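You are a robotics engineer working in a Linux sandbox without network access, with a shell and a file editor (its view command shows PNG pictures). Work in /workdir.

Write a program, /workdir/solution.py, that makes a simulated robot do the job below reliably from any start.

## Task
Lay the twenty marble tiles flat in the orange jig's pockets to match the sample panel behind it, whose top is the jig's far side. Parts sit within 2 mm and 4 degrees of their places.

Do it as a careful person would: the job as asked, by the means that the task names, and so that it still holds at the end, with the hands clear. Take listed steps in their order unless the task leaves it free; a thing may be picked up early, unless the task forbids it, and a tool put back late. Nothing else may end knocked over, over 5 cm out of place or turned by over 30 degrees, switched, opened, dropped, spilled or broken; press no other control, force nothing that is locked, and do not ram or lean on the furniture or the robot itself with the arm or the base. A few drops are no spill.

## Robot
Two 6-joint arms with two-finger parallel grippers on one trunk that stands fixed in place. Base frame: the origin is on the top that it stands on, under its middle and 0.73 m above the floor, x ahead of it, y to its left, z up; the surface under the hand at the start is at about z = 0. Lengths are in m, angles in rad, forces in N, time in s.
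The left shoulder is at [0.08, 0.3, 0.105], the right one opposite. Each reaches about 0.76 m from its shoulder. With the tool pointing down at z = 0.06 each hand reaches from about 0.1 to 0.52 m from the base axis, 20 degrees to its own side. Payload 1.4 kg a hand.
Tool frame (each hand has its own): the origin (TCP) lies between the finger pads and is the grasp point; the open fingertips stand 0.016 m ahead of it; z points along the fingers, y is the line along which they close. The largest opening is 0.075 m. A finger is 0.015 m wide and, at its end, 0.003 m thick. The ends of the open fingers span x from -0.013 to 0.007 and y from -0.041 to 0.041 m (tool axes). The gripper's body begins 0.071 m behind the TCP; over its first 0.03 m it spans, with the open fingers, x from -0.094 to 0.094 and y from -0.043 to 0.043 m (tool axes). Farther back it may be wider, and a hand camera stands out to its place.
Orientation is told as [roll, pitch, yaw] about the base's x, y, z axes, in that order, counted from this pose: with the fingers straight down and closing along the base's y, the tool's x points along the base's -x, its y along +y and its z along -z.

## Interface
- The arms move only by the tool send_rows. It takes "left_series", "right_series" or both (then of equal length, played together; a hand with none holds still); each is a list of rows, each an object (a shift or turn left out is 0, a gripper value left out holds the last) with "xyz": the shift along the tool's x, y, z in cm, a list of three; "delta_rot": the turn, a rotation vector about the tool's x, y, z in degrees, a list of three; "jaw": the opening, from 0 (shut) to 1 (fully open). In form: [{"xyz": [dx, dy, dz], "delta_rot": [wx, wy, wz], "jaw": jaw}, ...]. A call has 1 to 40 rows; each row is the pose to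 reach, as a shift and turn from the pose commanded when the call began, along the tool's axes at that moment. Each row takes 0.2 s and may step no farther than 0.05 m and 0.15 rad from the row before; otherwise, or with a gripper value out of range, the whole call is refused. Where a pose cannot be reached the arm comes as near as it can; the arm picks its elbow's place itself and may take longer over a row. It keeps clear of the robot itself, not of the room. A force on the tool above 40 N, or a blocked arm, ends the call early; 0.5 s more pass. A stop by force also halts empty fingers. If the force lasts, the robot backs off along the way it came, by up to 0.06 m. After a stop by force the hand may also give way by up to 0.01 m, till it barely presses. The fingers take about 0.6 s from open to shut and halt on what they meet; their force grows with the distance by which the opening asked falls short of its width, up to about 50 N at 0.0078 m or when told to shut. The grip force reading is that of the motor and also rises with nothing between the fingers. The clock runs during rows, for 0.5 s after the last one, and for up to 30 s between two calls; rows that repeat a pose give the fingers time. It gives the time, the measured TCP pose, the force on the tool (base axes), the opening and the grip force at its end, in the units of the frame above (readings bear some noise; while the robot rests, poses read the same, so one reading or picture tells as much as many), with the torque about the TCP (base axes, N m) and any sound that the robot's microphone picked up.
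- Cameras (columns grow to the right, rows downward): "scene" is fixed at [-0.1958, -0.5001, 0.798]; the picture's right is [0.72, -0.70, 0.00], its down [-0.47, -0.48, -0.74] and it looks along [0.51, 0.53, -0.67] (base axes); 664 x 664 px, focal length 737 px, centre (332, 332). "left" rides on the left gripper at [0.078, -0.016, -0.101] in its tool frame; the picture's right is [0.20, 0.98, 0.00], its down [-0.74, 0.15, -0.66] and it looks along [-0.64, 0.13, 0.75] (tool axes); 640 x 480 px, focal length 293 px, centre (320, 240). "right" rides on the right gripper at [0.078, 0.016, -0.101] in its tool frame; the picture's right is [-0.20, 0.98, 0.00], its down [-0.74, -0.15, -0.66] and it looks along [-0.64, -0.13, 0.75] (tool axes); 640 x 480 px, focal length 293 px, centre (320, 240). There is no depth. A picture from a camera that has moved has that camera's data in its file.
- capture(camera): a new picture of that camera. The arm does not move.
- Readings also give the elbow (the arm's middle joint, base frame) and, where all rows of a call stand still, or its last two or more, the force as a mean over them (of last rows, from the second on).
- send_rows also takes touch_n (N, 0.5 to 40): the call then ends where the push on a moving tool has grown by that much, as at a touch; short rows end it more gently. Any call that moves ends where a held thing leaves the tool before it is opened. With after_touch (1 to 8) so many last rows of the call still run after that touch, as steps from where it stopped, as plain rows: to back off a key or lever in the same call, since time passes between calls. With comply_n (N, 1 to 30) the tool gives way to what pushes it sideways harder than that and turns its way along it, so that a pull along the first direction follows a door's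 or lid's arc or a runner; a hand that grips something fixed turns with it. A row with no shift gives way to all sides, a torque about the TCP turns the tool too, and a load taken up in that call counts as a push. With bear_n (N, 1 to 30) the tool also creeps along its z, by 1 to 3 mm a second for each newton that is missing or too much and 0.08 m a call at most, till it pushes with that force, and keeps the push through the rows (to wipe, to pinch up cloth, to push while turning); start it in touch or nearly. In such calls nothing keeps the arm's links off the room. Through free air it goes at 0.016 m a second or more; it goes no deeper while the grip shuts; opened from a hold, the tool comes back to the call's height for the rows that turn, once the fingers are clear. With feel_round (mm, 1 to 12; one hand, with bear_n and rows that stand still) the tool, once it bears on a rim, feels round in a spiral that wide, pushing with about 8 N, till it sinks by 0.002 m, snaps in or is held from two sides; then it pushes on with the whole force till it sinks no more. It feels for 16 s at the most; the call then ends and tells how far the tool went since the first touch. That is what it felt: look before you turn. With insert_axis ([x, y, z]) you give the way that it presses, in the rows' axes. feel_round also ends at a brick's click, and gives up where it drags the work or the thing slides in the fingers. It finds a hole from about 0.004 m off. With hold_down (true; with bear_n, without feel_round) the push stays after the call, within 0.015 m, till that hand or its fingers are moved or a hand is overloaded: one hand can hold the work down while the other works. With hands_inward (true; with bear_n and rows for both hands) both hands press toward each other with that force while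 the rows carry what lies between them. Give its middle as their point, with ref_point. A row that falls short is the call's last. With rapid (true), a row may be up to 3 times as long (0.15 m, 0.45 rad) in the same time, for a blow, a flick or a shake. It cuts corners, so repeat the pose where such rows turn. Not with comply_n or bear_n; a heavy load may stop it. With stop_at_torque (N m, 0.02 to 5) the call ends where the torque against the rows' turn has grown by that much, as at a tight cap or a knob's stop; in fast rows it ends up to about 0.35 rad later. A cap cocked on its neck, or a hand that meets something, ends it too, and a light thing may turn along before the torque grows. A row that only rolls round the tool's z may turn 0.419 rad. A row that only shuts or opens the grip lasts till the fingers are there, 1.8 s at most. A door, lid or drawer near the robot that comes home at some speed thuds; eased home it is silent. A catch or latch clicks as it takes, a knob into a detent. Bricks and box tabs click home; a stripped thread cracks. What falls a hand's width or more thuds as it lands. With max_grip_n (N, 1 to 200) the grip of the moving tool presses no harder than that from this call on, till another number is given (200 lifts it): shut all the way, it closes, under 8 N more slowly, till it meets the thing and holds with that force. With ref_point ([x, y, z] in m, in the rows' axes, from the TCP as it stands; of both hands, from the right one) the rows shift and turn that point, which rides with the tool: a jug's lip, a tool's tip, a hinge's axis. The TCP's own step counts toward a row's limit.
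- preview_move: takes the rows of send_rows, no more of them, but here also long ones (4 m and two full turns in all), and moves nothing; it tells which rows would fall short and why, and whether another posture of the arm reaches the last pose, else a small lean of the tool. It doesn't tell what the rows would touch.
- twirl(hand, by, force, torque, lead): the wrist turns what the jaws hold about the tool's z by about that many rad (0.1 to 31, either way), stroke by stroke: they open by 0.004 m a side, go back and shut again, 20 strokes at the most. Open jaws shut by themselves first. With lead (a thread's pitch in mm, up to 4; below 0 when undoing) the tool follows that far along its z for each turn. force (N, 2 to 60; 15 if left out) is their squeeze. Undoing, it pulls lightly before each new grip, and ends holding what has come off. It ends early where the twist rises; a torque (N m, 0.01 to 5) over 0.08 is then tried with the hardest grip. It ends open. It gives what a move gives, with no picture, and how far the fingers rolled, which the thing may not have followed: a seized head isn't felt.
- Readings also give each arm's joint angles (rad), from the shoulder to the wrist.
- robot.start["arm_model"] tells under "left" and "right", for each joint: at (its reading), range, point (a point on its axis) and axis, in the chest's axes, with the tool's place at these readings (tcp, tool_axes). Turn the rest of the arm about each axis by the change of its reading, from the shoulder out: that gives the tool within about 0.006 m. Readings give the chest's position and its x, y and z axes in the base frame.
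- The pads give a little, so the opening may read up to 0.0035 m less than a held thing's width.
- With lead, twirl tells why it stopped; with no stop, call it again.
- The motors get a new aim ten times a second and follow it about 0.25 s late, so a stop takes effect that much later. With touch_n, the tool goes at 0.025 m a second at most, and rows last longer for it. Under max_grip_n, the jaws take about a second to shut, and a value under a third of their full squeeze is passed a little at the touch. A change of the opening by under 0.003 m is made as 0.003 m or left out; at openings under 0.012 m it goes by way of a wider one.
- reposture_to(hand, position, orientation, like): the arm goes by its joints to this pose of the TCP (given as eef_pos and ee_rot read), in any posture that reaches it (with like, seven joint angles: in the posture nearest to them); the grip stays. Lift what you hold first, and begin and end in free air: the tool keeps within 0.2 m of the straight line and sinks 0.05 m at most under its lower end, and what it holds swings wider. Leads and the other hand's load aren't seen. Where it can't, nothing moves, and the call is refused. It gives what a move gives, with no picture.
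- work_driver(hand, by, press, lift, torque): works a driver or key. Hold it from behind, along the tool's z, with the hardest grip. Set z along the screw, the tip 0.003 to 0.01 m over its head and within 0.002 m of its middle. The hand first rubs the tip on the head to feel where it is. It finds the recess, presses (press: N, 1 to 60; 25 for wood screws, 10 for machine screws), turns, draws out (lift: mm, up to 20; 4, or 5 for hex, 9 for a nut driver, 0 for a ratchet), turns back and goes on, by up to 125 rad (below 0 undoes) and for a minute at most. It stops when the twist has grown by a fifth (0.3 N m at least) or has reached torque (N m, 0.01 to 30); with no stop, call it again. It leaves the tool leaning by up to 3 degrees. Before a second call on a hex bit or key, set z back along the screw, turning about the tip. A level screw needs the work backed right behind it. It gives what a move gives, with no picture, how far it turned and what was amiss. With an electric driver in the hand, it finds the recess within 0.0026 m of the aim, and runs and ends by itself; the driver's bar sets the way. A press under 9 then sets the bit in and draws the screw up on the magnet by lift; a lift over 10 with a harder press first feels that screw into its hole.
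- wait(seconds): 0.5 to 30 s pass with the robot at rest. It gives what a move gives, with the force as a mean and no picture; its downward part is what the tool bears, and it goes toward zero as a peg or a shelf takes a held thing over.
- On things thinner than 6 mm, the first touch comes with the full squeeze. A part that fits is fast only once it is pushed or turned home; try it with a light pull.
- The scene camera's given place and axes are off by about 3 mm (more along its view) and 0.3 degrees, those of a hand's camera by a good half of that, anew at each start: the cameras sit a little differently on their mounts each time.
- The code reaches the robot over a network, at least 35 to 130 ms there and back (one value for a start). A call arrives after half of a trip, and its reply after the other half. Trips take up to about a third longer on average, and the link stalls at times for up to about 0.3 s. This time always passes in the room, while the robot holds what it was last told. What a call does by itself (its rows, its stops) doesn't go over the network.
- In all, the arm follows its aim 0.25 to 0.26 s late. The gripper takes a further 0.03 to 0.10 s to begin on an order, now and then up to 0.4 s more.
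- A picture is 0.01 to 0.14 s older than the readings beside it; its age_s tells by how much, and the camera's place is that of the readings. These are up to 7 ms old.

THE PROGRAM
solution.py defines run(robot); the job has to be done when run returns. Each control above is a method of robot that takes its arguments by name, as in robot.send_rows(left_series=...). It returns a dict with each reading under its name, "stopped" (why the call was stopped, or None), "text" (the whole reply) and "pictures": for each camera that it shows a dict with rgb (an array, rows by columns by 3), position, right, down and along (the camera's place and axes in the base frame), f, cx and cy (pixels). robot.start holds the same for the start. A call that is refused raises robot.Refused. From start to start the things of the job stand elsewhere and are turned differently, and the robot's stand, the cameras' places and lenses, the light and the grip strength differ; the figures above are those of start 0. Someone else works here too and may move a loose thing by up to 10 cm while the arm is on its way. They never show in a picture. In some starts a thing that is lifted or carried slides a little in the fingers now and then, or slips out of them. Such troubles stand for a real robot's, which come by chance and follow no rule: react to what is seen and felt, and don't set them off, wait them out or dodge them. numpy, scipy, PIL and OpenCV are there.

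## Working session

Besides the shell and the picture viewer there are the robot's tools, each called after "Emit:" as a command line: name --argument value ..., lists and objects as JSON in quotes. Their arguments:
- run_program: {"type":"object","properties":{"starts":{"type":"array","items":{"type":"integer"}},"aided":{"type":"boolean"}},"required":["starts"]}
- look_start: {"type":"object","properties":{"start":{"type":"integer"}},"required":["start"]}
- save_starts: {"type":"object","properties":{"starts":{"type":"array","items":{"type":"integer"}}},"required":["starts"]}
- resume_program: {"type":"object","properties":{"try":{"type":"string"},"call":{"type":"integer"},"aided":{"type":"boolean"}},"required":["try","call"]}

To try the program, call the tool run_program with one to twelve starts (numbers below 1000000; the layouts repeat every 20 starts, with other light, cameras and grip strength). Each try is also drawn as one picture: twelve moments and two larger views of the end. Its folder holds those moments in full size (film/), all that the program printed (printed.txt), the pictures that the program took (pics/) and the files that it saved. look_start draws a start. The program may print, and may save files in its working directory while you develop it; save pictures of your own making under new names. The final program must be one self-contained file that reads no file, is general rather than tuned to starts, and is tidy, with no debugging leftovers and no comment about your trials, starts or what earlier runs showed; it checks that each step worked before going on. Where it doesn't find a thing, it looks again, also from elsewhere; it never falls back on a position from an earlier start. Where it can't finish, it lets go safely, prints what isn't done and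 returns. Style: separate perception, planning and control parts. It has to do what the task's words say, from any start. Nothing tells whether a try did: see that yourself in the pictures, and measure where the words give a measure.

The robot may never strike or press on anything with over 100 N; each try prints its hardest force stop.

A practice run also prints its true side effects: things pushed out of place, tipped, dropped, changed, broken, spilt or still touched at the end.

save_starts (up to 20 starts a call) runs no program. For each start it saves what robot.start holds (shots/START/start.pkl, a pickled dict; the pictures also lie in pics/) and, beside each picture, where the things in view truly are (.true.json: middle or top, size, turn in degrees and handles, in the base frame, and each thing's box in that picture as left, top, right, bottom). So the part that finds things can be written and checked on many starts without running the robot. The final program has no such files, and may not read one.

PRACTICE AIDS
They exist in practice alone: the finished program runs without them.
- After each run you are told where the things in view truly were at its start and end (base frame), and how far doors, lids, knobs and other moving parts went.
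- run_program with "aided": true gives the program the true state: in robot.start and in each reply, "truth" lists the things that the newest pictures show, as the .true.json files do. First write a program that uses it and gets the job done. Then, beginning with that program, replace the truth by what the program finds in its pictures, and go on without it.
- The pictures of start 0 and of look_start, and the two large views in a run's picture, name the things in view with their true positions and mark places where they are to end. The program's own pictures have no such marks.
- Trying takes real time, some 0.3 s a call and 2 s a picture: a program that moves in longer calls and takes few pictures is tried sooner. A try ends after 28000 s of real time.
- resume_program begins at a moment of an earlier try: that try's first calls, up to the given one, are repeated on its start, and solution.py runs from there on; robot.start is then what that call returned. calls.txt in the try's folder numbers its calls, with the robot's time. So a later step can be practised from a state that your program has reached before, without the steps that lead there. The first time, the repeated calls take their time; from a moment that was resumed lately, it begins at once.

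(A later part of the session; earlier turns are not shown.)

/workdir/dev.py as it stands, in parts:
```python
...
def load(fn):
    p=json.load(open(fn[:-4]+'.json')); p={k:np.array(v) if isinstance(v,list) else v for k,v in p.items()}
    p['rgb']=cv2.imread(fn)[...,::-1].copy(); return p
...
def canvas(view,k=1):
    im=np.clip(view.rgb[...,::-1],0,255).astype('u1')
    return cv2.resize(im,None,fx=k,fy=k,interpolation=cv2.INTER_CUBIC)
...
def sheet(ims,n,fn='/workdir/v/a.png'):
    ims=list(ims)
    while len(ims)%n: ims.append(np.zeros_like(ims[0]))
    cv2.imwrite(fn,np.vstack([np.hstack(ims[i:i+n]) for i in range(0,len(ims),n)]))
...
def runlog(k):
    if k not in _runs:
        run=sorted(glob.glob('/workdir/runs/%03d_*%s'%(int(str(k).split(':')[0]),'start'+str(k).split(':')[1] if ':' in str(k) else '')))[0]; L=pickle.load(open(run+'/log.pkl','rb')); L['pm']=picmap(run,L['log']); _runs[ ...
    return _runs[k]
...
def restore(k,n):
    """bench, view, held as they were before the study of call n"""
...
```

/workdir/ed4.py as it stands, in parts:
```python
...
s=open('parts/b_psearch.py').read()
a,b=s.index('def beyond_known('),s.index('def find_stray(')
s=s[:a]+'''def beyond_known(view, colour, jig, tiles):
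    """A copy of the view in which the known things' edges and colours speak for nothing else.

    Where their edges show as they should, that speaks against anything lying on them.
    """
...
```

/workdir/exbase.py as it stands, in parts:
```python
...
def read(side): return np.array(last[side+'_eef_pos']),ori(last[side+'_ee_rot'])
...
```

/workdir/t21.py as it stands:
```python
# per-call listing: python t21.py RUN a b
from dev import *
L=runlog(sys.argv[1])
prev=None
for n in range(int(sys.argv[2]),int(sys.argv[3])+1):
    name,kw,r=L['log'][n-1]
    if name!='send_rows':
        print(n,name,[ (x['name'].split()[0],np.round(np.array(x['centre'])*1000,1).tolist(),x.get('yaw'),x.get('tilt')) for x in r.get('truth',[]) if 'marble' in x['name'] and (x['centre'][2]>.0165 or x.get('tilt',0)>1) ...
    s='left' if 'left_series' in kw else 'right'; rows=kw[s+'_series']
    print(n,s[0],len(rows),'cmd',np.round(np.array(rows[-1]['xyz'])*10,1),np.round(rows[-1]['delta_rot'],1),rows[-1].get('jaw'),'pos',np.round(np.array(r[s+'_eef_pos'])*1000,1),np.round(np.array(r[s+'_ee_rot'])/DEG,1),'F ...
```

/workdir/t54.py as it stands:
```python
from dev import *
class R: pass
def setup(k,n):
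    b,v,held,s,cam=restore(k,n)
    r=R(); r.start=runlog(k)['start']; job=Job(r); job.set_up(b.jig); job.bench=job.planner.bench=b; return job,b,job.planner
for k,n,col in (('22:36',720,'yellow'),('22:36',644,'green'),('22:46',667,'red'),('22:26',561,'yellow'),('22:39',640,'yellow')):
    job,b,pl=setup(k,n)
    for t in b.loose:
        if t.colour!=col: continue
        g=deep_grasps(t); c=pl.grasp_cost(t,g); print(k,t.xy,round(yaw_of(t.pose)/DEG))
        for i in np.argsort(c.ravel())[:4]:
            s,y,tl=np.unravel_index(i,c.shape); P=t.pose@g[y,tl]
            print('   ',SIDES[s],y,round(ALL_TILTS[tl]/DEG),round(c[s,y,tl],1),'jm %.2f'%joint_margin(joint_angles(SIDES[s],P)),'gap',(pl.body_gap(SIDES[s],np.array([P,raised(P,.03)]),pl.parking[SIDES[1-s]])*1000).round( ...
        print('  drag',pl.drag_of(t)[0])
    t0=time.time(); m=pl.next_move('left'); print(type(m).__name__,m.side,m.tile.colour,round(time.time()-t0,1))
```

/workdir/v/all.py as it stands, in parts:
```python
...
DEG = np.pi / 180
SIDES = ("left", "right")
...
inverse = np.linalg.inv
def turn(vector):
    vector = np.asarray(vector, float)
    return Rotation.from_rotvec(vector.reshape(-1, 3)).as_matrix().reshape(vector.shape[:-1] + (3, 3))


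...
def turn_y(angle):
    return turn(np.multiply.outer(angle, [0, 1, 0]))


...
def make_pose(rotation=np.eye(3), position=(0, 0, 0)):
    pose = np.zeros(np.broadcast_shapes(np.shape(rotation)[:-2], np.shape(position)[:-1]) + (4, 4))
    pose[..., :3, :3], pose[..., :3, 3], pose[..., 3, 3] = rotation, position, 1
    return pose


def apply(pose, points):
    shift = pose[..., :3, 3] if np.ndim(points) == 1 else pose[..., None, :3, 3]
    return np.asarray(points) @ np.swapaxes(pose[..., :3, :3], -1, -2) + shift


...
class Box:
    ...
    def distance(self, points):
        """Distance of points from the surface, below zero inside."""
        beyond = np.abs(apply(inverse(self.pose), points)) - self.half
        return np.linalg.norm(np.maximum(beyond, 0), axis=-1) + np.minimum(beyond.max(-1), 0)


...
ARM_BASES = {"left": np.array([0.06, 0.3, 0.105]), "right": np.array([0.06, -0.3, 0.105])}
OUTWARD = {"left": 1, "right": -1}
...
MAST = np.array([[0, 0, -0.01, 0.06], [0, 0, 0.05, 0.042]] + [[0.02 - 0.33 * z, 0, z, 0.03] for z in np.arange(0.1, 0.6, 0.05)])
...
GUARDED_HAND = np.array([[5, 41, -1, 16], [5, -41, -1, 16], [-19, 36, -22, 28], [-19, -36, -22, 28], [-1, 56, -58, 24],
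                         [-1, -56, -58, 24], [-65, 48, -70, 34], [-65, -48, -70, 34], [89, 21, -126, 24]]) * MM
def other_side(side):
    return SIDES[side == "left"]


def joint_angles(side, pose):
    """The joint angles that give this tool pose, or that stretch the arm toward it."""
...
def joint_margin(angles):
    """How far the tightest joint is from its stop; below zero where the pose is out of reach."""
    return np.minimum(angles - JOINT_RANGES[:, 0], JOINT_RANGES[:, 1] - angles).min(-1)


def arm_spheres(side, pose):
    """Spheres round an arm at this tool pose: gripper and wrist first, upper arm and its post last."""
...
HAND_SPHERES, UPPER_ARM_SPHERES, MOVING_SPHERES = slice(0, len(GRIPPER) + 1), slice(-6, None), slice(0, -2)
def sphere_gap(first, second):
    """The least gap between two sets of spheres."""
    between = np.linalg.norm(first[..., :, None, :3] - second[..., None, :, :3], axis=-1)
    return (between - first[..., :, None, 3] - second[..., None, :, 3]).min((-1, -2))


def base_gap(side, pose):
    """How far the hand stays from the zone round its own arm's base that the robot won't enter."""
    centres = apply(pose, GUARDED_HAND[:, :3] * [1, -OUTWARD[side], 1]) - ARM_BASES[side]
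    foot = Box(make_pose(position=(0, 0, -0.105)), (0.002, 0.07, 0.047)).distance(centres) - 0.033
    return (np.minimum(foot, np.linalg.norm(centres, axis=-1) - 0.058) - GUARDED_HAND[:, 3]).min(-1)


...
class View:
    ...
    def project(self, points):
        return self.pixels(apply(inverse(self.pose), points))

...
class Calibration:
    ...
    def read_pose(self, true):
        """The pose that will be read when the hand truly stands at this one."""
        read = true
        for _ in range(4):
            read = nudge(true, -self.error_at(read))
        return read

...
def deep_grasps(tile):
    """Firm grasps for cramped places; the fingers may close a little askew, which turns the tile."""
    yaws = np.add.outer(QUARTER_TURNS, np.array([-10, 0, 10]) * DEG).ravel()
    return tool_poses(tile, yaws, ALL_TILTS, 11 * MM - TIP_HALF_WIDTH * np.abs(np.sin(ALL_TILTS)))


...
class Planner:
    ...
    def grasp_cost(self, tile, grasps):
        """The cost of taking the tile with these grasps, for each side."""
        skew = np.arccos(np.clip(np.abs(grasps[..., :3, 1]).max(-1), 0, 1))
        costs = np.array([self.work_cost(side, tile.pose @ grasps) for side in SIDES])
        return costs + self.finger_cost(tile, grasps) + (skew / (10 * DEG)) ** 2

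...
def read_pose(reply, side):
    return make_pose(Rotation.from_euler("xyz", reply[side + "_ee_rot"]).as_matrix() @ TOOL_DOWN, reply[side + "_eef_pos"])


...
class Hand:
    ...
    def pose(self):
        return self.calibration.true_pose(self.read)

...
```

View /workdir/v/a.png

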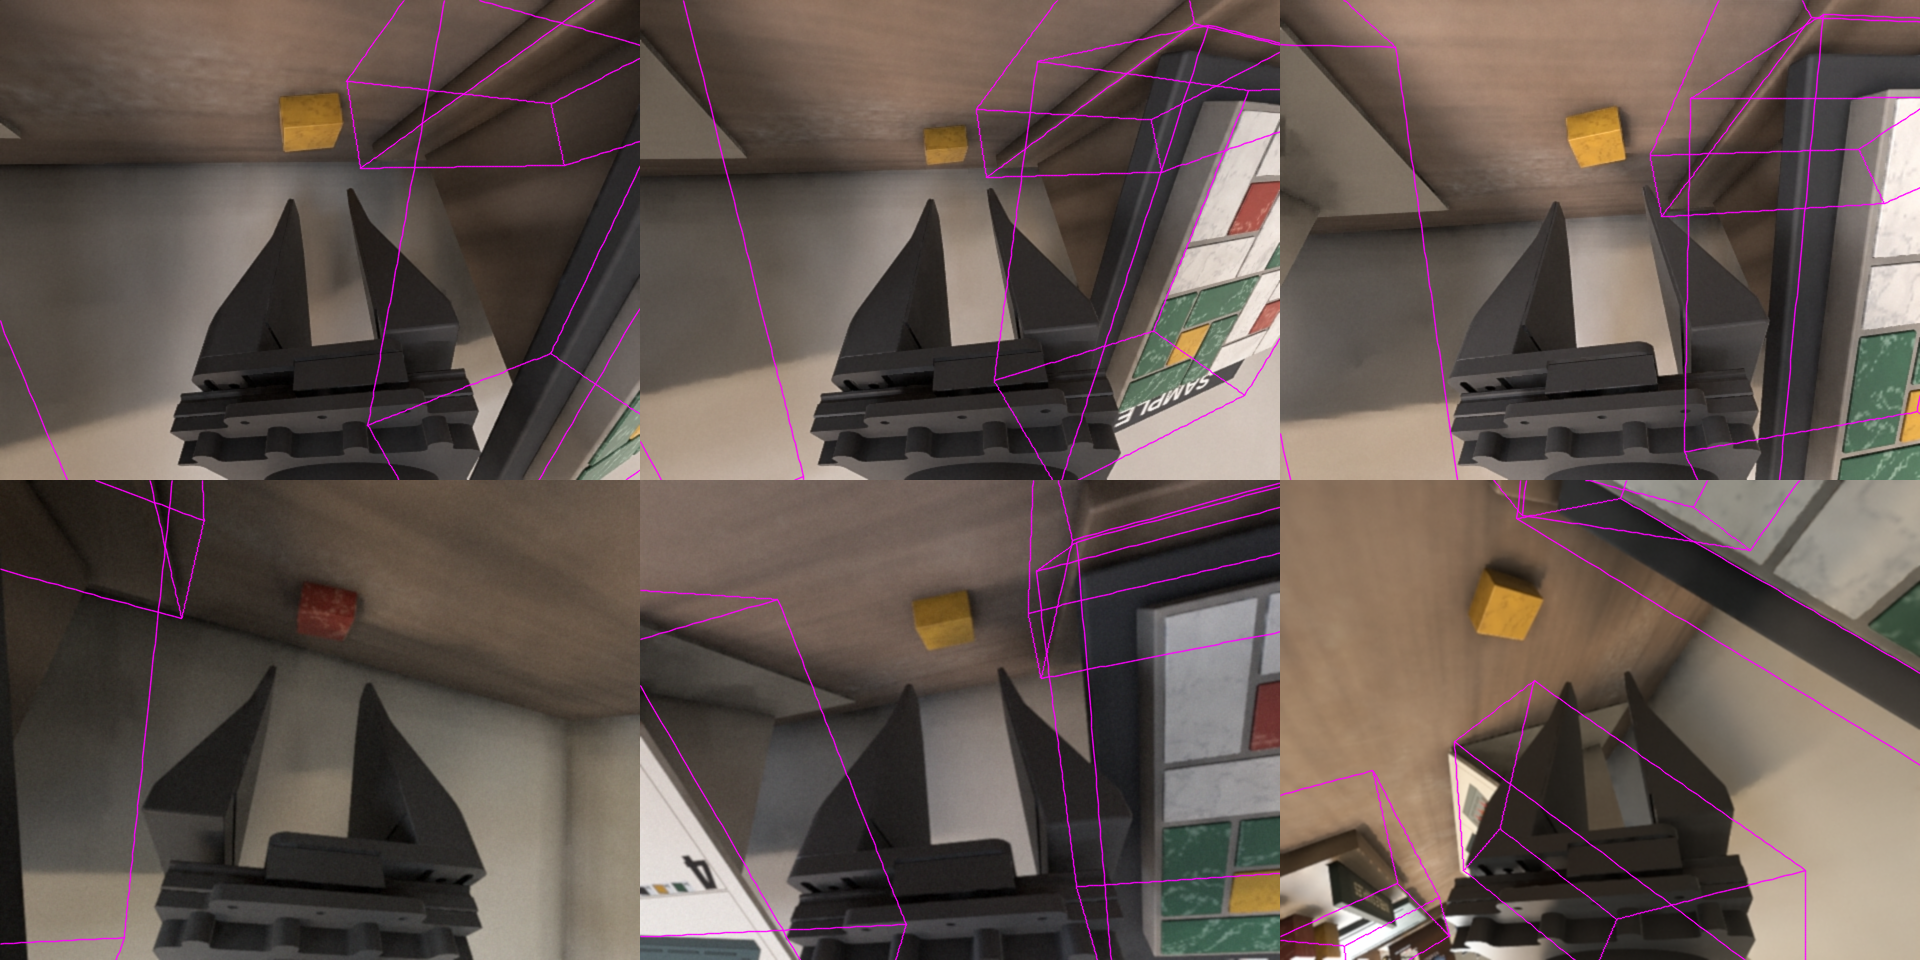

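```bash
cd /workdir; cat > t57.py <<'E'
exec(open('t54.py').read().split("for k,n,col")[0])
for k,n,col in (('22:36',720,'yellow'),('22:46',667,'red'),('22:26',561,'yellow')):
    job,b,pl=setup(k,n)
    t=[t for t in b.loose if t.colour==col][0]
    g=deep_grasps(t); c=pl.grasp_cost(t,g); s,y,tl=np.unravel_index(c.argmin(),c.shape)
    for yy in {y,y//3*3+1}:
      P=t.pose@g[yy,tl]; A=arm_spheres(SIDES[s],P)
      for bi,box in enumerate(b.fixtures[:3]):
        d=box.distance(A[:,:3])-A[:,3]
        print(k,yy,bi,[(int(i),round(d[i]*1000),(apply(inverse(box.pose),A[i,:3])*1000).round().tolist()) for i in np.argsort(d)[:3] if d[i]<.03],(box.half*1000).round())
E
python t57.py; ls runs/022_start36/film; cp runs/022_start36/pics/000_scene.png v/b.png; python - <<'E'
import cv2
im=cv2.imread('/workdir/runs/022_start36/pics/004_scene.png'); cv2.imwrite('/workdir/v/a.png',cv2.resize(im[60:360,250:650],None,fx=3,fy=3,interpolation=cv2.INTER_CUBIC))
E
```

```text
22:36 1 0 [(0, 4, [-17.0, -145.0, 5.0]), (2, 15, [-26.0, -154.0, -44.0])] [ 49. 115. 137.]
22:36 1 1 [] [ 85. 115.  32.]
22:36 1 2 [] [ 50. 232. 155.]
22:36 2 0 [(0, 10, [-20.0, -151.0, 3.0]), (2, 26, [-28.0, -165.0, -44.0])] [ 49. 115. 137.]
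22:36 2 1 [] [ 85. 115.  32.]
22:36 2 2 [(5, 27, [-42.0, 279.0, -110.0])] [ 50. 232. 155.]
22:46 1 0 [(3, 8, [-12.0, 147.0, -30.0]), (1, 13, [2.0, 154.0, 18.0]), (9, 14, [-67.0, 164.0, 71.0])] [ 49. 115. 137.]
22:46 1 1 [(5, 28, [-94.0, 147.0, 66.0])] [ 85. 115.  32.]
22:46 1 2 [] [ 50. 232. 155.]
22:26 10 0 [(2, 2, [-63.0, -136.0, -52.0]), (0, 8, [-43.0, -149.0, -8.0]), (9, 21, [-101.0, -143.0, 52.0])] [ 49. 115. 137.]
22:26 10 1 [] [ 85. 115.  32.]
22:26 10 2 [] [ 50. 232. 155.]
22:26 11 0 [(0, 6, [-47.0, -147.0, -10.0]), (2, 9, [-69.0, -141.0, -55.0]), (9, 30, [-105.0, -153.0, 52.0])] [ 49. 115. 137.]
22:26 11 1 [] [ 85. 115.  32.]
22:26 11 2 [] [ 50. 232. 155.]
00_0s.png
01_52s.png
02_95s.png
03_156s.png
04_249s.png
05_395s.png
06_544s.png
07_754s.png
08_936s.png
09_1154s.png
10_1245s.png
11_1449s.png
```

View /workdir/v/a.png

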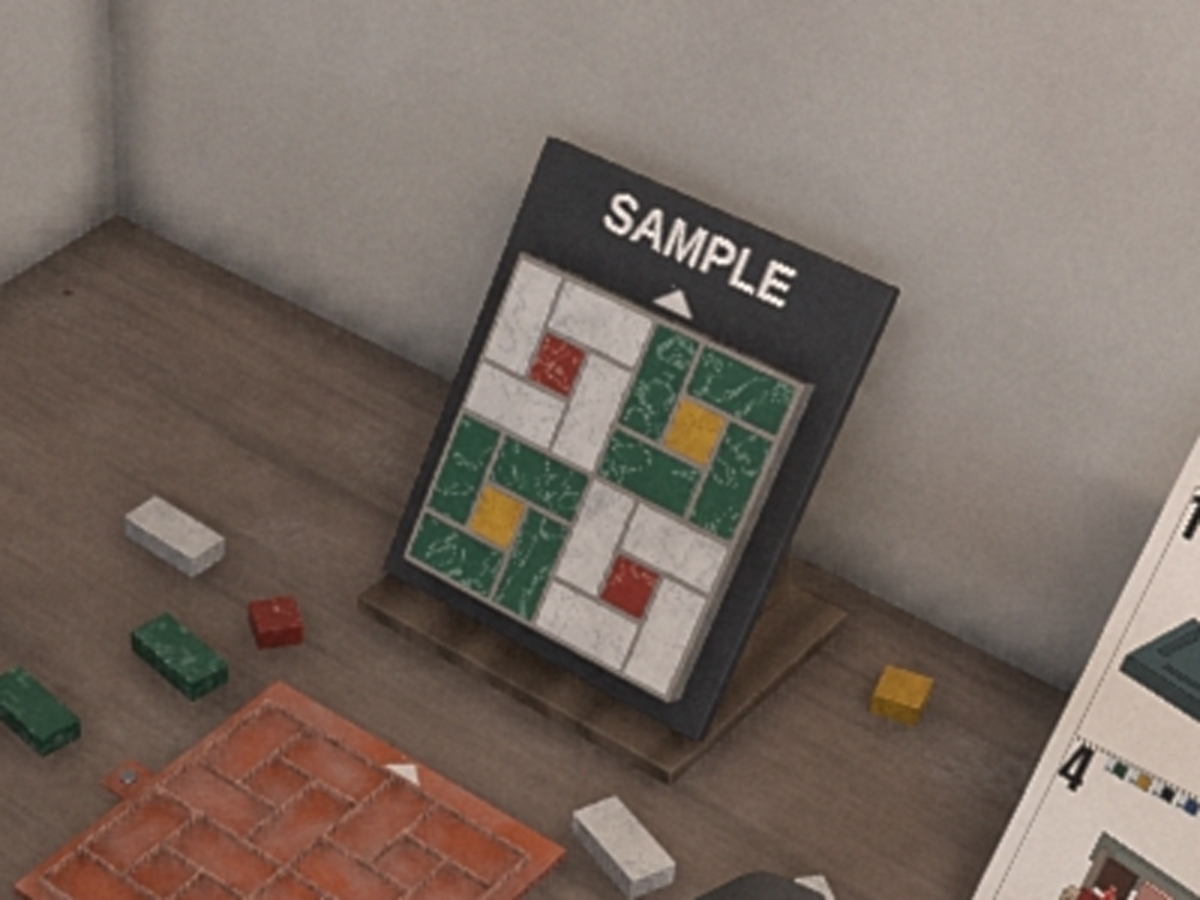

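```bash
cd /workdir; cat > t58.py <<'E'
from dev import *
ims=[]
for a in sys.argv[1:]:
    k,n=a.split(','); b,v,held,s,cam=restore(k,int(n)); v.pose=s['pose']; K=3 if cam=='scene' else 1; im=canvas(v,K)
    F=b.jig @ make_pose(turn_y(30 * DEG), (0.207, 0, 0))
    for w,col in ((.105,(0,255,255)),(.115,(255,0,255))):
        for sg in (1,-1):
            p=apply(F,np.linspace([0.0,sg*w,.01],[0.0,sg*w,.285],40)); z=apply(inverse(v.pose),p)[:,2]; q=(v.project(p)[z>.02]+.5)*K-.5
            if len(q)>1: cv2.polylines(im,[np.clip(q*16,-1e5,1e5).astype('i4')],False,col,1,cv2.LINE_AA,4)
    if cam=='scene':
        c=(v.project(apply(F,[0,0,.14]))*K).astype(int); im=im[c[1]-300:c[1]+300,c[0]-320:c[0]+320]
    ims.append(cv2.copyMakeBorder(im,0,600-im.shape[0],0,0,0))
sheet(ims,3)
E
python t58.py 22:36,732 22:36,766 22:36,777 22:46,670 22:39,643 22:26,576
```

```text
(no output)
```

View /workdir/v/a.png

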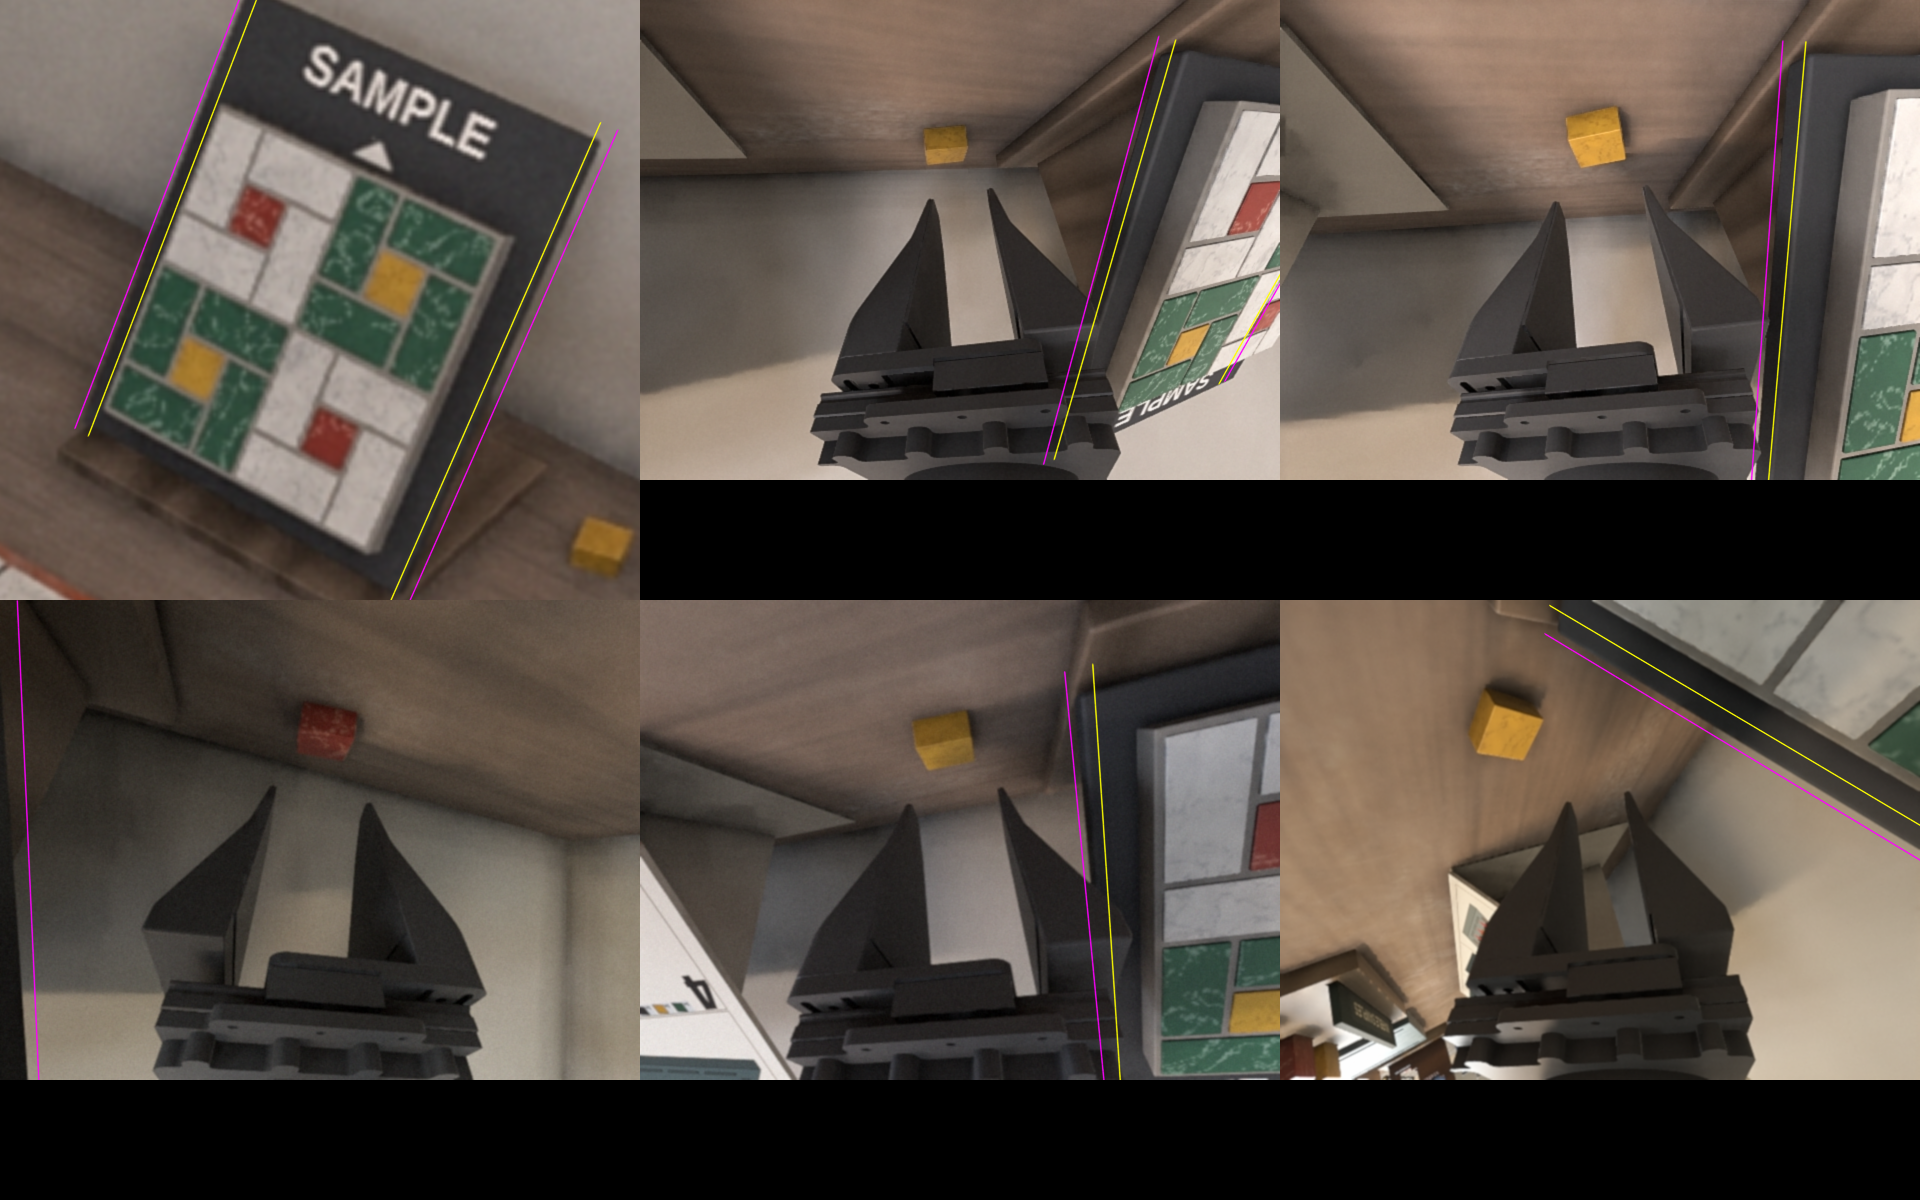

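```bash
cd /workdir; cat > t59.py <<'E'
from dev import *
# for each call that fell short: the gaps that the planner's model gives along the commanded rows
import re
for k in sys.argv[1:]:
    L=runlog(k); cmd={s:read_pose(L['start'],s) for s in SIDES}; rd=dict(cmd)
    for n,(name,kw,r) in enumerate(L['log'],1):
        if name!='send_rows' or not isinstance(r,dict): continue
        s='left' if 'left_series' in kw else 'right'
        P=np.array([cmd[s]@make_pose(turn(np.array(x['delta_rot'])*DEG),np.array(x['xyz'])/100) for x in kw[s+'_series']])
        short=[key for key in r if 'out of reach' in key]
        rd[s]=read_pose(r,s)
        if short or r['stopped']:
            o=arm_spheres(other_side(s),rd[other_side(s)]); A=arm_spheres(s,P)
            print(k,n,[(x,r[x]) for x in short],r['stopped'])
            print('   base',(base_gap(s,P)*1000).round().astype(int).tolist()); print('   other',(sphere_gap(A[:,MOVING_SPHERES],o)*1000).round().astype(int).tolist()); print('   self',(sphere_gap(A[:,HAND_SPHERES],A[:,UPPER_ARM_SPHERES])*1000).round().astype(int).tolist()); print('   mast',(sphere_gap(A[:,MOVING_SPHERES],MAST)*1000).round().astype(int).tolist()); print('   jm',joint_margin(joint_angles(s,P)).round(2).tolist())
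            cmd[s]=rd[s]
        else: cmd[s]=P[-1]
E
python t59.py 22:36 22:26 22:33 22:37 22:38 | cut -c1-330
```

```text
22:36 269 [] stopped in row 16 (left hand): the held thing left the tool; the commanded pose is now the measured one
   base [162, 160, 159, 159, 158, 159, 159, 160, 161, 163, 165, 167, 170, 172, 175, 178, 180]
   other [521, 519, 517, 514, 508, 502, 497, 491, 486, 469, 449, 429, 409, 390, 372, 355, 350]
   self [129, 129, 129, 129, 130, 132, 134, 136, 138, 141, 144, 147, 150, 154, 158, 162, 163]
   mast [255, 253, 252, 250, 248, 246, 244, 242, 240, 238, 237, 235, 233, 232, 230, 229, 228]
   jm [0.45, 0.45, 0.46, 0.46, 0.46, 0.46, 0.46, 0.47, 0.47, 0.47, 0.47, 0.47, 0.47, 0.47, 0.48, 0.48, 0.48]
22:36 436 [] stopped in row 10 (left hand): the held thing left the tool; the commanded pose is now the measured one
   base [110, 115, 119, 124, 129, 133, 138, 143, 148, 152, 157, 162, 167, 172, 177, 179]
   other [523, 522, 520, 518, 515, 511, 506, 500, 494, 467, 439, 410, 381, 352, 323, 314]
   self [106, 111, 115, 119, 123, 126, 130, 133, 137, 140, 143, 147, 150, 154, 157, 159]
   mast [256, 255, 253, 252, 250, 248, 246, 244, 242, 239, 237, 234, 231, 228, 225, 218]
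   jm [0.52, 0.51, 0.51, 0.51, 0.51, 0.51, 0.5, 0.5, 0.5, 0.49, 0.49, 0.48, 0.48, 0.48, 0.47, 0.47]
22:36 526 [] stopped in row 6 (right hand): the held thing left the tool; the commanded pose is now the measured one
   base [87, 94, 103, 113, 108, 104, 104, 107, 115, 126, 141, 159, 179, 199, 218, 223, 224]
   other [478, 469, 460, 451, 442, 433, 424, 416, 407, 398, 386, 371, 356, 339, 313, 287, 279]
   self [120, 126, 122, 112, 104, 98, 95, 94, 96, 102, 107, 115, 127, 140, 154, 170, 175]
   mast [242, 241, 241, 240, 239, 238, 237, 236, 234, 233, 230, 214, 200, 189, 181, 176, 175]
   jm [0.47, 0.48, 0.48, 0.49, 0.49, 0.49, 0.49, 0.48, 0.48, 0.47, 0.46, 0.45, 0.44, 0.43, 0.42, 0.41, 0.4]
22:36 649 [('left hand out of reach, approached as far as the arm can', "row 15 (row 15: the arm would meet the robot's body; short by 0.006 m and 0.0 rad)")] None
   base [3, 4, 4, 4, 5, 5, 6, 6, 6, 9, 13, 17, 17, 17, 16, 16, 17, 17, 18, 19, 20]
   other [504, 504, 504, 504, 504, 504, 504, 504, 504, 504, 502, 498, 494, 491, 487, 483, 479, 475, 472, 468, 464]
   self [19, 19, 19, 19, 20, 20, 20, 20, 20, 18, 16, 14, 12, 11, 9, 8, 8, 7, 7, 8, 8]
   mast [246, 246, 246, 246, 246, 246, 246, 246, 246, 246, 246, 246, 245, 245, 245, 244, 244, 244, 243, 243, 243]
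   jm [0.32, 0.33, 0.35, 0.36, 0.37, 0.38, 0.4, 0.4, 0.4, 0.4, 0.4, 0.41, 0.41, 0.41, 0.41, 0.42, 0.42, 0.42, 0.42, 0.43, 0.43]
22:36 653 [('right hand out of reach, approached as far as the arm can', 'row 2 (row 2: the arm would meet the other arm; short by 0.012 m and 0.017 rad)')] None
   base [356, 358, 359]
   other [73, 47, 40]
   self [271, 272, 272]
   mast [151, 140, 137]
   jm [0.82, 0.81, 0.8]
22:26 466 [('left hand out of reach, approached as far as the arm can', "row 24 (row 24: the arm would meet the robot's body; short by 0.004 m and 0.0 rad)")] None
   base [115, 122, 130, 138, 147, 156, 165, 175, 184, 194, 203, 213, 222, 228, 233, 238, 243, 249, 255, 261, 267, 274, 280, 287, 289]
   other [503, 505, 505, 502, 498, 492, 484, 475, 453, 430, 406, 379, 351, 323, 294, 265, 236, 207, 178, 150, 122, 90, 61, 33, 26]
   self [64, 72, 80, 88, 95, 101, 107, 113, 119, 124, 130, 136, 140, 143, 146, 149, 152, 155, 157, 160, 162, 165, 167, 169, 169]
   mast [251, 250, 250, 248, 246, 244, 242, 239, 236, 233, 229, 226, 222, 212, 196, 180, 164, 148, 133, 117, 103, 89, 78, 67, 65]
   jm [0.22, 0.24, 0.26, 0.28, 0.29, 0.31, 0.32, 0.32, 0.33, 0.34, 0.34, 0.34, 0.34, 0.34, 0.34, 0.34, 0.33, 0.33, 0.33, 0.32, 0.31, 0.3, 0.3, 0.29, 0.28]
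22:33 24 [] stopped in row 7 (left hand): the held thing left the tool; the commanded pose is now the measured one
   base [27, 27, 27, 28, 29, 30, 30]
   other [401, 402, 402, 403, 404, 405, 405]
   self [63, 63, 64, 65, 67, 69, 69]
   mast [210, 212, 214, 217, 219, 222, 223]
   jm [0.3, 0.3, 0.3, 0.3, 0.3, 0.3, 0.3]
22:33 462 [('left hand out of reach, approached as far as the arm can', "row 14 (row 14: the arm would meet the robot's body; short by 0.011 m and 0.035 rad)")] None
   base [164, 165, 169, 176, 185, 194, 207, 224, 245, 268, 294, 304, 311, 319, 321]
   other [329, 309, 288, 267, 246, 225, 203, 181, 159, 131, 104, 78, 53, 29, 22]
   self [167, 162, 158, 156, 156, 158, 161, 161, 164, 170, 179, 190, 203, 216, 217]
   mast [225, 224, 216, 208, 201, 176, 154, 134, 118, 106, 100, 96, 99, 80, 74]
   jm [0.65, 0.63, 0.6, 0.58, 0.55, 0.52, 0.48, 0.45, 0.4, 0.36, 0.3, 0.25, 0.19, 0.11, 0.08]
22:33 505 [] stopped in row 7 (right hand): the held thing left the tool; the commanded pose is now the measured one
   base [46, 46, 45, 46, 46, 47, 47]
   other [446, 447, 447, 448, 449, 449, 450]
   self [82, 82, 83, 84, 85, 85, 85]
   mast [234, 233, 232, 232, 231, 230, 230]
   jm [0.53, 0.5, 0.47, 0.44, 0.41, 0.38, 0.37]
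22:33 571 [('left hand out of reach, approached as far as the arm can', "row 27 (row 27: the arm would meet the robot's body; short by 0.01 m and 0.017 rad)")] None
   base [115, 118, 123, 128, 133, 139, 146, 152, 159, 166, 173, 180, 187, 194, 201, 209, 216, 220, 223, 226, 229, 232, 236, 240, 244, 248, 253, 254]
   other [518, 521, 521, 519, 518, 516, 513, 508, 502, 494, 471, 446, 419, 390, 361, 332, 302, 272, 242, 212, 183, 154, 126, 99, 75, 54, 39, 35]
   self [68, 75, 82, 89, 97, 104, 112, 119, 127, 134, 140, 146, 151, 157, 163, 168, 173, 178, 183, 187, 191, 194, 197, 200, 203, 206, 209, 210]
   mast [253, 253, 252, 251, 250, 249, 247, 245, 243, 240, 237, 235, 232, 229, 226, 222, 219, 215, 207, 196, 185, 174, 160, 146, 133, 119, 107, 104]
   jm [0.25, 0.28, 0.31, 0.34, 0.36, 0.38, 0.41, 0.43, 0.45, 0.47, 0.48, 0.5, 0.52, 0.53, 0.54, 0.56, 0.57, 0.58, 0.59, 0.6, 0.61, 0.61, 0.62, 0.63, 0.64, 0.64, 0.65, 0.65]
22:33 572 [] stopped in row 3 (left hand): the arm was blocked (arm near the robot's body); the commanded pose is now the measured one
   base [248, 248, 250, 253, 258, 265, 273, 282, 292, 303, 314, 321, 320, 319, 319, 319, 319]
   other [43, 40, 37, 35, 33, 32, 31, 31, 31, 32, 30, 28, 27, 26, 25, 24, 23]
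   self [204, 197, 192, 188, 183, 180, 178, 177, 179, 182, 186, 191, 197, 204, 212, 220, 219]
   mast [106, 98, 91, 86, 80, 76, 74, 75, 76, 76, 78, 80, 85, 84, 81, 78, 77]
   jm [0.64, 0.6, 0.57, 0.54, 0.5, 0.47, 0.44, 0.4, 0.37, 0.34, 0.31, 0.27, 0.24, 0.2, 0.17, 0.13, 0.12]
22:37 260 [('left hand out of reach, approached as far as the arm can', "row 2 (row 2: the arm would meet the robot's body; short by 0.006 m and 0.017 rad)")] None
   base [275, 277]
   other [47, 46]
   self [198, 200]
   mast [56, 57]
   jm [0.28, 0.3]
22:38 372 [('left hand out of reach, approached as far as the arm can', "row 14 (row 14: the arm would meet the robot's body; short by 0.004 m and 0.017 rad)")] None
   base [294, 285, 277, 271, 264, 259, 257, 258, 262, 269, 278, 289, 302, 306]
   other [336, 310, 285, 260, 235, 210, 186, 161, 138, 114, 92, 70, 48, 41]
   self [169, 157, 147, 139, 133, 130, 129, 131, 131, 134, 139, 147, 157, 160]
   mast [213, 210, 203, 196, 188, 178, 166, 154, 142, 127, 108, 94, 82, 77]
   jm [0.15, 0.15, 0.15, 0.15, 0.15, 0.15, 0.15, 0.15, 0.15, 0.15, 0.15, 0.15, 0.15, 0.15]
22:38 384 [] stopped in row 7 (right hand): the held thing left the tool; the commanded pose is now the measured one
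   base [291, 288, 283, 278, 273, 268, 263, 258, 253, 252]
   other [456, 445, 432, 409, 386, 361, 335, 309, 286, 279]
   self [175, 172, 169, 166, 163, 160, 157, 154, 151, 150]
   mast [232, 229, 227, 224, 221, 219, 216, 214, 210, 209]
   jm [0.13, 0.14, 0.15, 0.16, 0.17, 0.18, 0.18, 0.19, 0.2, 0.2]
22:38 385 [('right hand out of reach, approached as far as the arm can', 'row 8 (row 8: joint 4 at its end (1 is at the shoulder); short by 0.007 m and 0.0 rad)')] None
   base [266, 268, 270, 272, 274, 277, 279, 282, 282]
   other [344, 345, 345, 346, 347, 348, 348, 347, 347]
   self [156, 154, 151, 148, 146, 143, 140, 138, 137]
   mast [217, 217, 217, 217, 217, 217, 217, 216, 216]
   jm [0.16, 0.14, 0.11, 0.08, 0.06, 0.03, -0.0, -0.04, -0.05]
22:38 660 [] stopped in row 7 (right hand): the held thing left the tool; the commanded pose is now the measured one
   base [142, 140, 137, 135, 133, 130, 130]
   other [220, 220, 220, 219, 218, 218, 218]
   self [141, 141, 142, 143, 144, 145, 146]
   mast [79, 76, 73, 70, 67, 64, 63]
   jm [0.73, 0.75, 0.77, 0.8, 0.82, 0.84, 0.85]
```

```bash
cd /workdir; python t21.py 22:33 570 576; cat > t60.py <<'E'
from dev import *
# poses at which the robot's own guard stopped a hand, in all logged runs
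import os
rows=[]
for d in sorted(glob.glob('runs/0*_start*')):
    if not os.path.exists(d+'/log.pkl'): continue
    try: L=pickle.load(open(d+'/log.pkl','rb'))
    except Exception as e: continue
    rd={s:read_pose(L['start'],s) for s in SIDES}
    for n,(name,kw,r) in enumerate(L['log'],1):
        if name!='send_rows' or not isinstance(r,dict): continue
        s='left' if 'left_series' in kw else 'right'
        rd={q:read_pose(r,q) for q in SIDES}
        short=[r[key] for key in r if 'out of reach' in key]+([r['stopped']] if r['stopped'] else [])
        if any('body' in x or 'other arm' in x or 'blocked' in x for x in short):
            A=arm_spheres(s,rd[s]); o=arm_spheres(other_side(s),rd[other_side(s)])
            D=np.linalg.norm(A[:-2,None,:3]-o[None,:,:3],axis=-1)-A[:-2,None,3]-o[None,:,3]; i,j=np.unravel_index(D.argmin(),D.shape)
            M=np.linalg.norm(A[:-2,None,:3]-MAST[None,:,:3],axis=-1)-A[:-2,None,3]-MAST[None,:,3]; a,b=np.unravel_index(M.argmin(),M.shape)
            cen=apply(rd[s],GUARDED_HAND[:,:3]*[1,-OUTWARD[s],1])-ARM_BASES[other_side(s)]
            foot = Box(make_pose(position=(0, 0, -0.105)), (0.002, 0.07, 0.047)).distance(cen) - 0.033
            og=(np.minimum(foot, np.linalg.norm(cen, axis=-1) - 0.058) - GUARDED_HAND[:, 3])
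            kind='other' if 'other arm' in short[0] else 'block' if 'blocked' in short[0] else 'body'
            print(d[5:],n,s[0],kind,(rd[s][:3,3]*1000).round().astype(int).tolist(),'own',round(base_gap(s,rd[s])*1000),'otherbase',round(og.min()*1000),og.argmin(),'arm',round(D.min()*1000),(int(i),int(j)),'mast',round(M.min()*1000),(int(a),int(b)),'self',round(sphere_gap(A[HAND_SPHERES],A[UPPER_ARM_SPHERES])*1000))
E
python t60.py
```

```text
570 r 25 cmd [ 257.5 -494.2 -115.8] [ 4.9  6.3 70.3] 1.0 pos [ 142.7 -509.2  133.7] [  1.8   0.9 -71. ] F [1.4, -0.9, -0.1] w 0.0751 0.0 
571 l 28 cmd [ 407.1 -480.8   47.9] [ 30.7 -12.2 127.5] 0.5466666666666667 pos [ 125.2 -185.8   63.5] [   1.3  -23.8 -101.8] F [-0.8, 3.5, -0.6] w 0.04 0.0 
572 l 17 cmd [-12.7 -18.3   7.6] [-21.9   9.2 -84.8] 0.9466666666666668 pos [ 126.3 -185.7   61.6] [  0.1 -23.2 -98.6] F [0.3, -1.2, 0.7] w 0.0711 0.0 stopped in row 3 (left hand): the arm was blocked (arm near the robot's body); the commanded pose is now the measured one
573 l 27 cmd [ 536.1   36.4 -305.4] [ -28.4   10.9 -122.4] 1.0 pos [256.1 413.8 131.5] [-0.7 -3.3 26.1] F [1.7, 0.1, 0.0] w 0.0751 0.0 
574 r 16 cmd [308.7  87.2  81.8] [ 10.4  16.7 -58.8] 0.9466666666666668 pos [ 125.1 -187.7   59.4] [  0.6  17.8 -11.4] F [-0.7, -0.8, 0.2] w 0.0711 0.0 
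575 capture []
576 r 17 cmd [5.6 1.2 2.7] [ 31.8   9.  -84.4] 0.5466666666666667 pos [ 120.4 -184.5   58.1] [ 3.1 25.4 79.5] F [0.6, -0.3, -0.8] w 0.0406 0.1 Traceback (most recent call last):
  File "/workdir/t60.py", line 9, in <module>
    rd={s:read_pose(L['start'],s) for s in SIDES}
                    ~^^^^^^^^^
TypeError: list indices must be integers or slices, not str
```

```bash
cd /workdir; sed -i "s/    except Exception as e: continue/    except Exception as e: continue\n    if not isinstance(L,dict): continue/" t60.py; python t60.py
```

```text
006_start17 5 l body [126, -16, 52] own 156 otherbase 93 7 arm 131 (9, 19) mast 26 (1, 2) self 194
006_start17 367 l block [268, 17, 34] own 200 otherbase 158 6 arm 133 (9, 4) mast 164 (3, 1) self 134
006_start17 370 l block [267, 17, 36] own 202 otherbase 158 6 arm 132 (9, 4) mast 165 (3, 1) self 131
006_start17 378 l block [255, -4, 29] own 232 otherbase 178 6 arm 120 (9, 2) mast 190 (18, 3) self 111
006_start17 561 l body [75, -27, 65] own 189 otherbase 75 6 arm 93 (9, 19) mast 18 (5, 3) self 123
009_start17 57 l body [145, 204, 55] own -2 otherbase 319 7 arm 357 (9, 21) mast 134 (1, 1) self 37
009_start17 173 l body [158, 193, 54] own -4 otherbase 310 8 arm 355 (5, 21) mast 140 (4, 2) self 36
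009_start17 394 r body [85, -124, 34] own 6 otherbase 232 7 arm 299 (9, 19) mast 41 (1, 2) self 74
009_start17 399 r body [87, -140, 47] own -1 otherbase 273 4 arm 340 (4, 21) mast 60 (4, 3) self 56
012_start6 863 l body [117, -163, 67] own 286 otherbase 3 6 arm 38 (9, 18) mast 68 (5, 3) self 163
015_start22 413 l body [139, 430, 40] own 18 otherbase 541 8 arm 498 (16, 16) mast 236 (16, 6) self 7
015_start25 553 l body [128, -175, 49] own 309 otherbase -3 0 arm 44 (9, 19) mast 82 (4, 2) self 199
015_start27 515 l body [88, -145, 68] own 274 otherbase 11 2 arm 51 (9, 18) mast 26 (4, 3) self 215
015_start27 519 l body [37, -159, 50] own 241 otherbase -12 3 arm 37 (0, 21) mast 74 (14, 6) self 219
015_start27 524 l body [34, -158, 51] own 248 otherbase -12 3 arm 33 (0, 21) mast 67 (13, 6) self 201
017_start1006 645 l body [114, -161, 64] own 285 otherbase 2 6 arm 40 (9, 18) mast 65 (5, 3) self 168
021_start6 60 l body [79, -173, 68] own 227 otherbase 17 2 arm 59 (1, 21) mast 62 (5, 1) self 213
022_start26 466 l body [118, -163, 65] own 288 otherbase 3 0 arm 36 (9, 18) mast 69 (5, 3) self 168
022_start33 462 l body [123, -189, 65] own 317 otherbase -5 4 arm 40 (3, 21) mast 89 (16, 4) self 210
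022_start33 571 l body [125, -186, 64] own 248 otherbase 5 2 arm 44 (1, 21) mast 108 (5, 1) self 207
022_start33 572 l block [126, -186, 62] own 248 otherbase 4 2 arm 41 (1, 21) mast 105 (5, 1) self 204
022_start36 649 l body [149, 304, 28] own 12 otherbase 416 6 arm 495 (1, 21) mast 245 (20, 1) self 9
022_start36 653 r other [140, 294, 104] own 358 otherbase 3 0 arm 57 (2, 20) mast 145 (16, 5) self 271
022_start37 260 l body [99, -138, 39] own 272 otherbase 3 2 arm 50 (9, 19) mast 57 (4, 3) self 192
022_start38 372 l body [120, -166, 64] own 305 otherbase 1 0 arm 45 (9, 18) mast 81 (4, 3) self 156
```

```bash
cd /workdir; cat > t61.py <<'E'
from dev import *
import os
def other_base(s,P):
    cen=apply(P,GUARDED_HAND[:,:3]*[1,-OUTWARD[s],1])-ARM_BASES[other_side(s)]
    foot = Box(make_pose(position=(0, 0, -0.105)), (0.002, 0.07, 0.047)).distance(cen) - 0.033
    return (np.minimum(foot, np.linalg.norm(cen, axis=-1) - 0.058) - GUARDED_HAND[:, 3]).min(-1)
out=[];o2=[]
for d in sorted(glob.glob('runs/0*_start*')):
    if not os.path.exists(d+'/log.pkl'): continue
    L=pickle.load(open(d+'/log.pkl','rb'))
    if not isinstance(L,dict): continue
    for n,(name,kw,r) in enumerate(L['log'],1):
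        if name!='send_rows' or not isinstance(r,dict): continue
        s='left' if 'left_series' in kw else 'right'
        P=read_pose(r,s)
        if P[0,3]>.25: continue
        short=[r[key] for key in r if 'out of reach' in key]+([r['stopped']] if r['stopped'] else [])
        bad=any('body' in x or 'other arm' in x or 'blocked' in x for x in short)
        A=arm_spheres(s,P); H,U=A[HAND_SPHERES],A[UPPER_ARM_SPHERES]
        D=np.linalg.norm(H[:,None,:3]-U[None,:,:3],axis=-1)-H[:,None,3]-U[None,:,3]
        out.append((round(D.min()*1000),tuple(map(int,np.unravel_index(D.argmin(),D.shape))),round(base_gap(s,P)*1000),bad,d[5:],n,r[s+'_gripper_width']))
        o2.append((round(other_base(s,P)*1000),bad,d[5:],n))
for x in sorted(out)[:28]: print(x)
print(sorted(o2)[:40])
E
python t61.py
```

```text
(-7, (4, 3), 31, False, '015_start24', 598, 0.0713)
(-6, (4, 3), 32, False, '015_start24', 599, 0.0713)
(-6, (4, 3), 32, False, '015_start24', 600, 0.0713)
(-6, (4, 3), 32, False, '015_start24', 601, 0.0713)
(-6, (4, 3), 32, False, '015_start24', 602, 0.0567)
(-6, (4, 3), 33, False, '015_start24', 596, 0.0713)
(-6, (4, 3), 35, False, '015_start24', 589, 0.0713)
(-5, (4, 3), 18, False, '022_start26', 471, 0.0712)
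(-5, (4, 3), 35, False, '015_start24', 594, 0.0713)
(-5, (4, 3), 35, False, '015_start24', 595, 0.0713)
(-5, (4, 3), 42, False, '015_start24', 593, 0.0713)
(-4, (4, 3), 17, False, '022_start26', 473, 0.0712)
(-4, (4, 3), 18, False, '022_start26', 474, 0.0564)
(-3, (4, 3), 20, False, '017_start1006', 278, 0.0564)
(-3, (4, 3), 21, False, '017_start1006', 276, 0.0707)
(-3, (4, 3), 25, False, '017_start20', 555, 0.071)
(-3, (4, 3), 25, False, '017_start20', 556, 0.071)
(-3, (4, 3), 25, False, '017_start20', 557, 0.071)
(-3, (4, 3), 25, False, '017_start20', 558, 0.0566)
(-3, (4, 3), 35, False, '015_start24', 603, 0.0567)
(-3, (5, 3), 14, False, '017_start20', 504, 0.0566)
(-3, (5, 3), 15, False, '017_start20', 501, 0.071)
(-3, (5, 3), 15, False, '017_start20', 503, 0.071)
(-3, (5, 3), 28, False, '017_start20', 500, 0.071)
(-2, (4, 3), 25, False, '008_start17', 122, 0.0746)
(-2, (4, 3), 26, False, '017_start20', 553, 0.071)
(-2, (4, 3), 32, False, '017_start1006', 275, 0.0707)
(-2, (4, 4), 19, False, '008_start17', 125, 0.0566)
[(-12, False, '015_start27', 523), (-12, True, '015_start27', 519), (-12, True, '015_start27', 524), (-11, False, '015_start27', 518), (-11, False, '017_start1006', 652), (-11, False, '017_start1006', 653), (-11, False, '017_start1006', 654), (-10, False, '017_start1006', 650), (-10, False, '017_start1006', 655), (-9, False, '017_start1006', 649), (-9, False, '017_start1006', 657), (-9, False, '017_start1006', 658), (-9, False, '017_start1006', 662), (-8, False, '015_start27', 525), (-8, False, '017_start1006', 661), (-8, False, '022_start26', 493), (-8, False, '022_start26', 498), (-8, False, '022_start26', 499), (-7, False, '015_start27', 516), (-7, False, '015_start27', 520), (-7, False, '017_start1006', 659), (-7, False, '017_start1006', 660), (-7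, False, '017_start1006', 663), (-7, False, '017_start1006', 664), (-7, False, '022_start26', 490), (-7, False, '022_start26', 492), (-7, False, '022_start26', 494), (-7, False, '022_start26', 495), (-7, False, '022_start26', 496), (-6, False, '022_start26', 500), (-5, False, '022_start26', 501), (-5, True, '022_start33', 462), (-3, False, '015_start25', 552), (-3, False, '015_start27', 521), (-3, False, '015_start27', 528), (-3, False, '015_start27', 529), (-3, False, '015_start27', 530), (-3, False, '015_start27', 531), (-3, False, '015_start27', 532), (-3, False, '015_start27', 533)]
```

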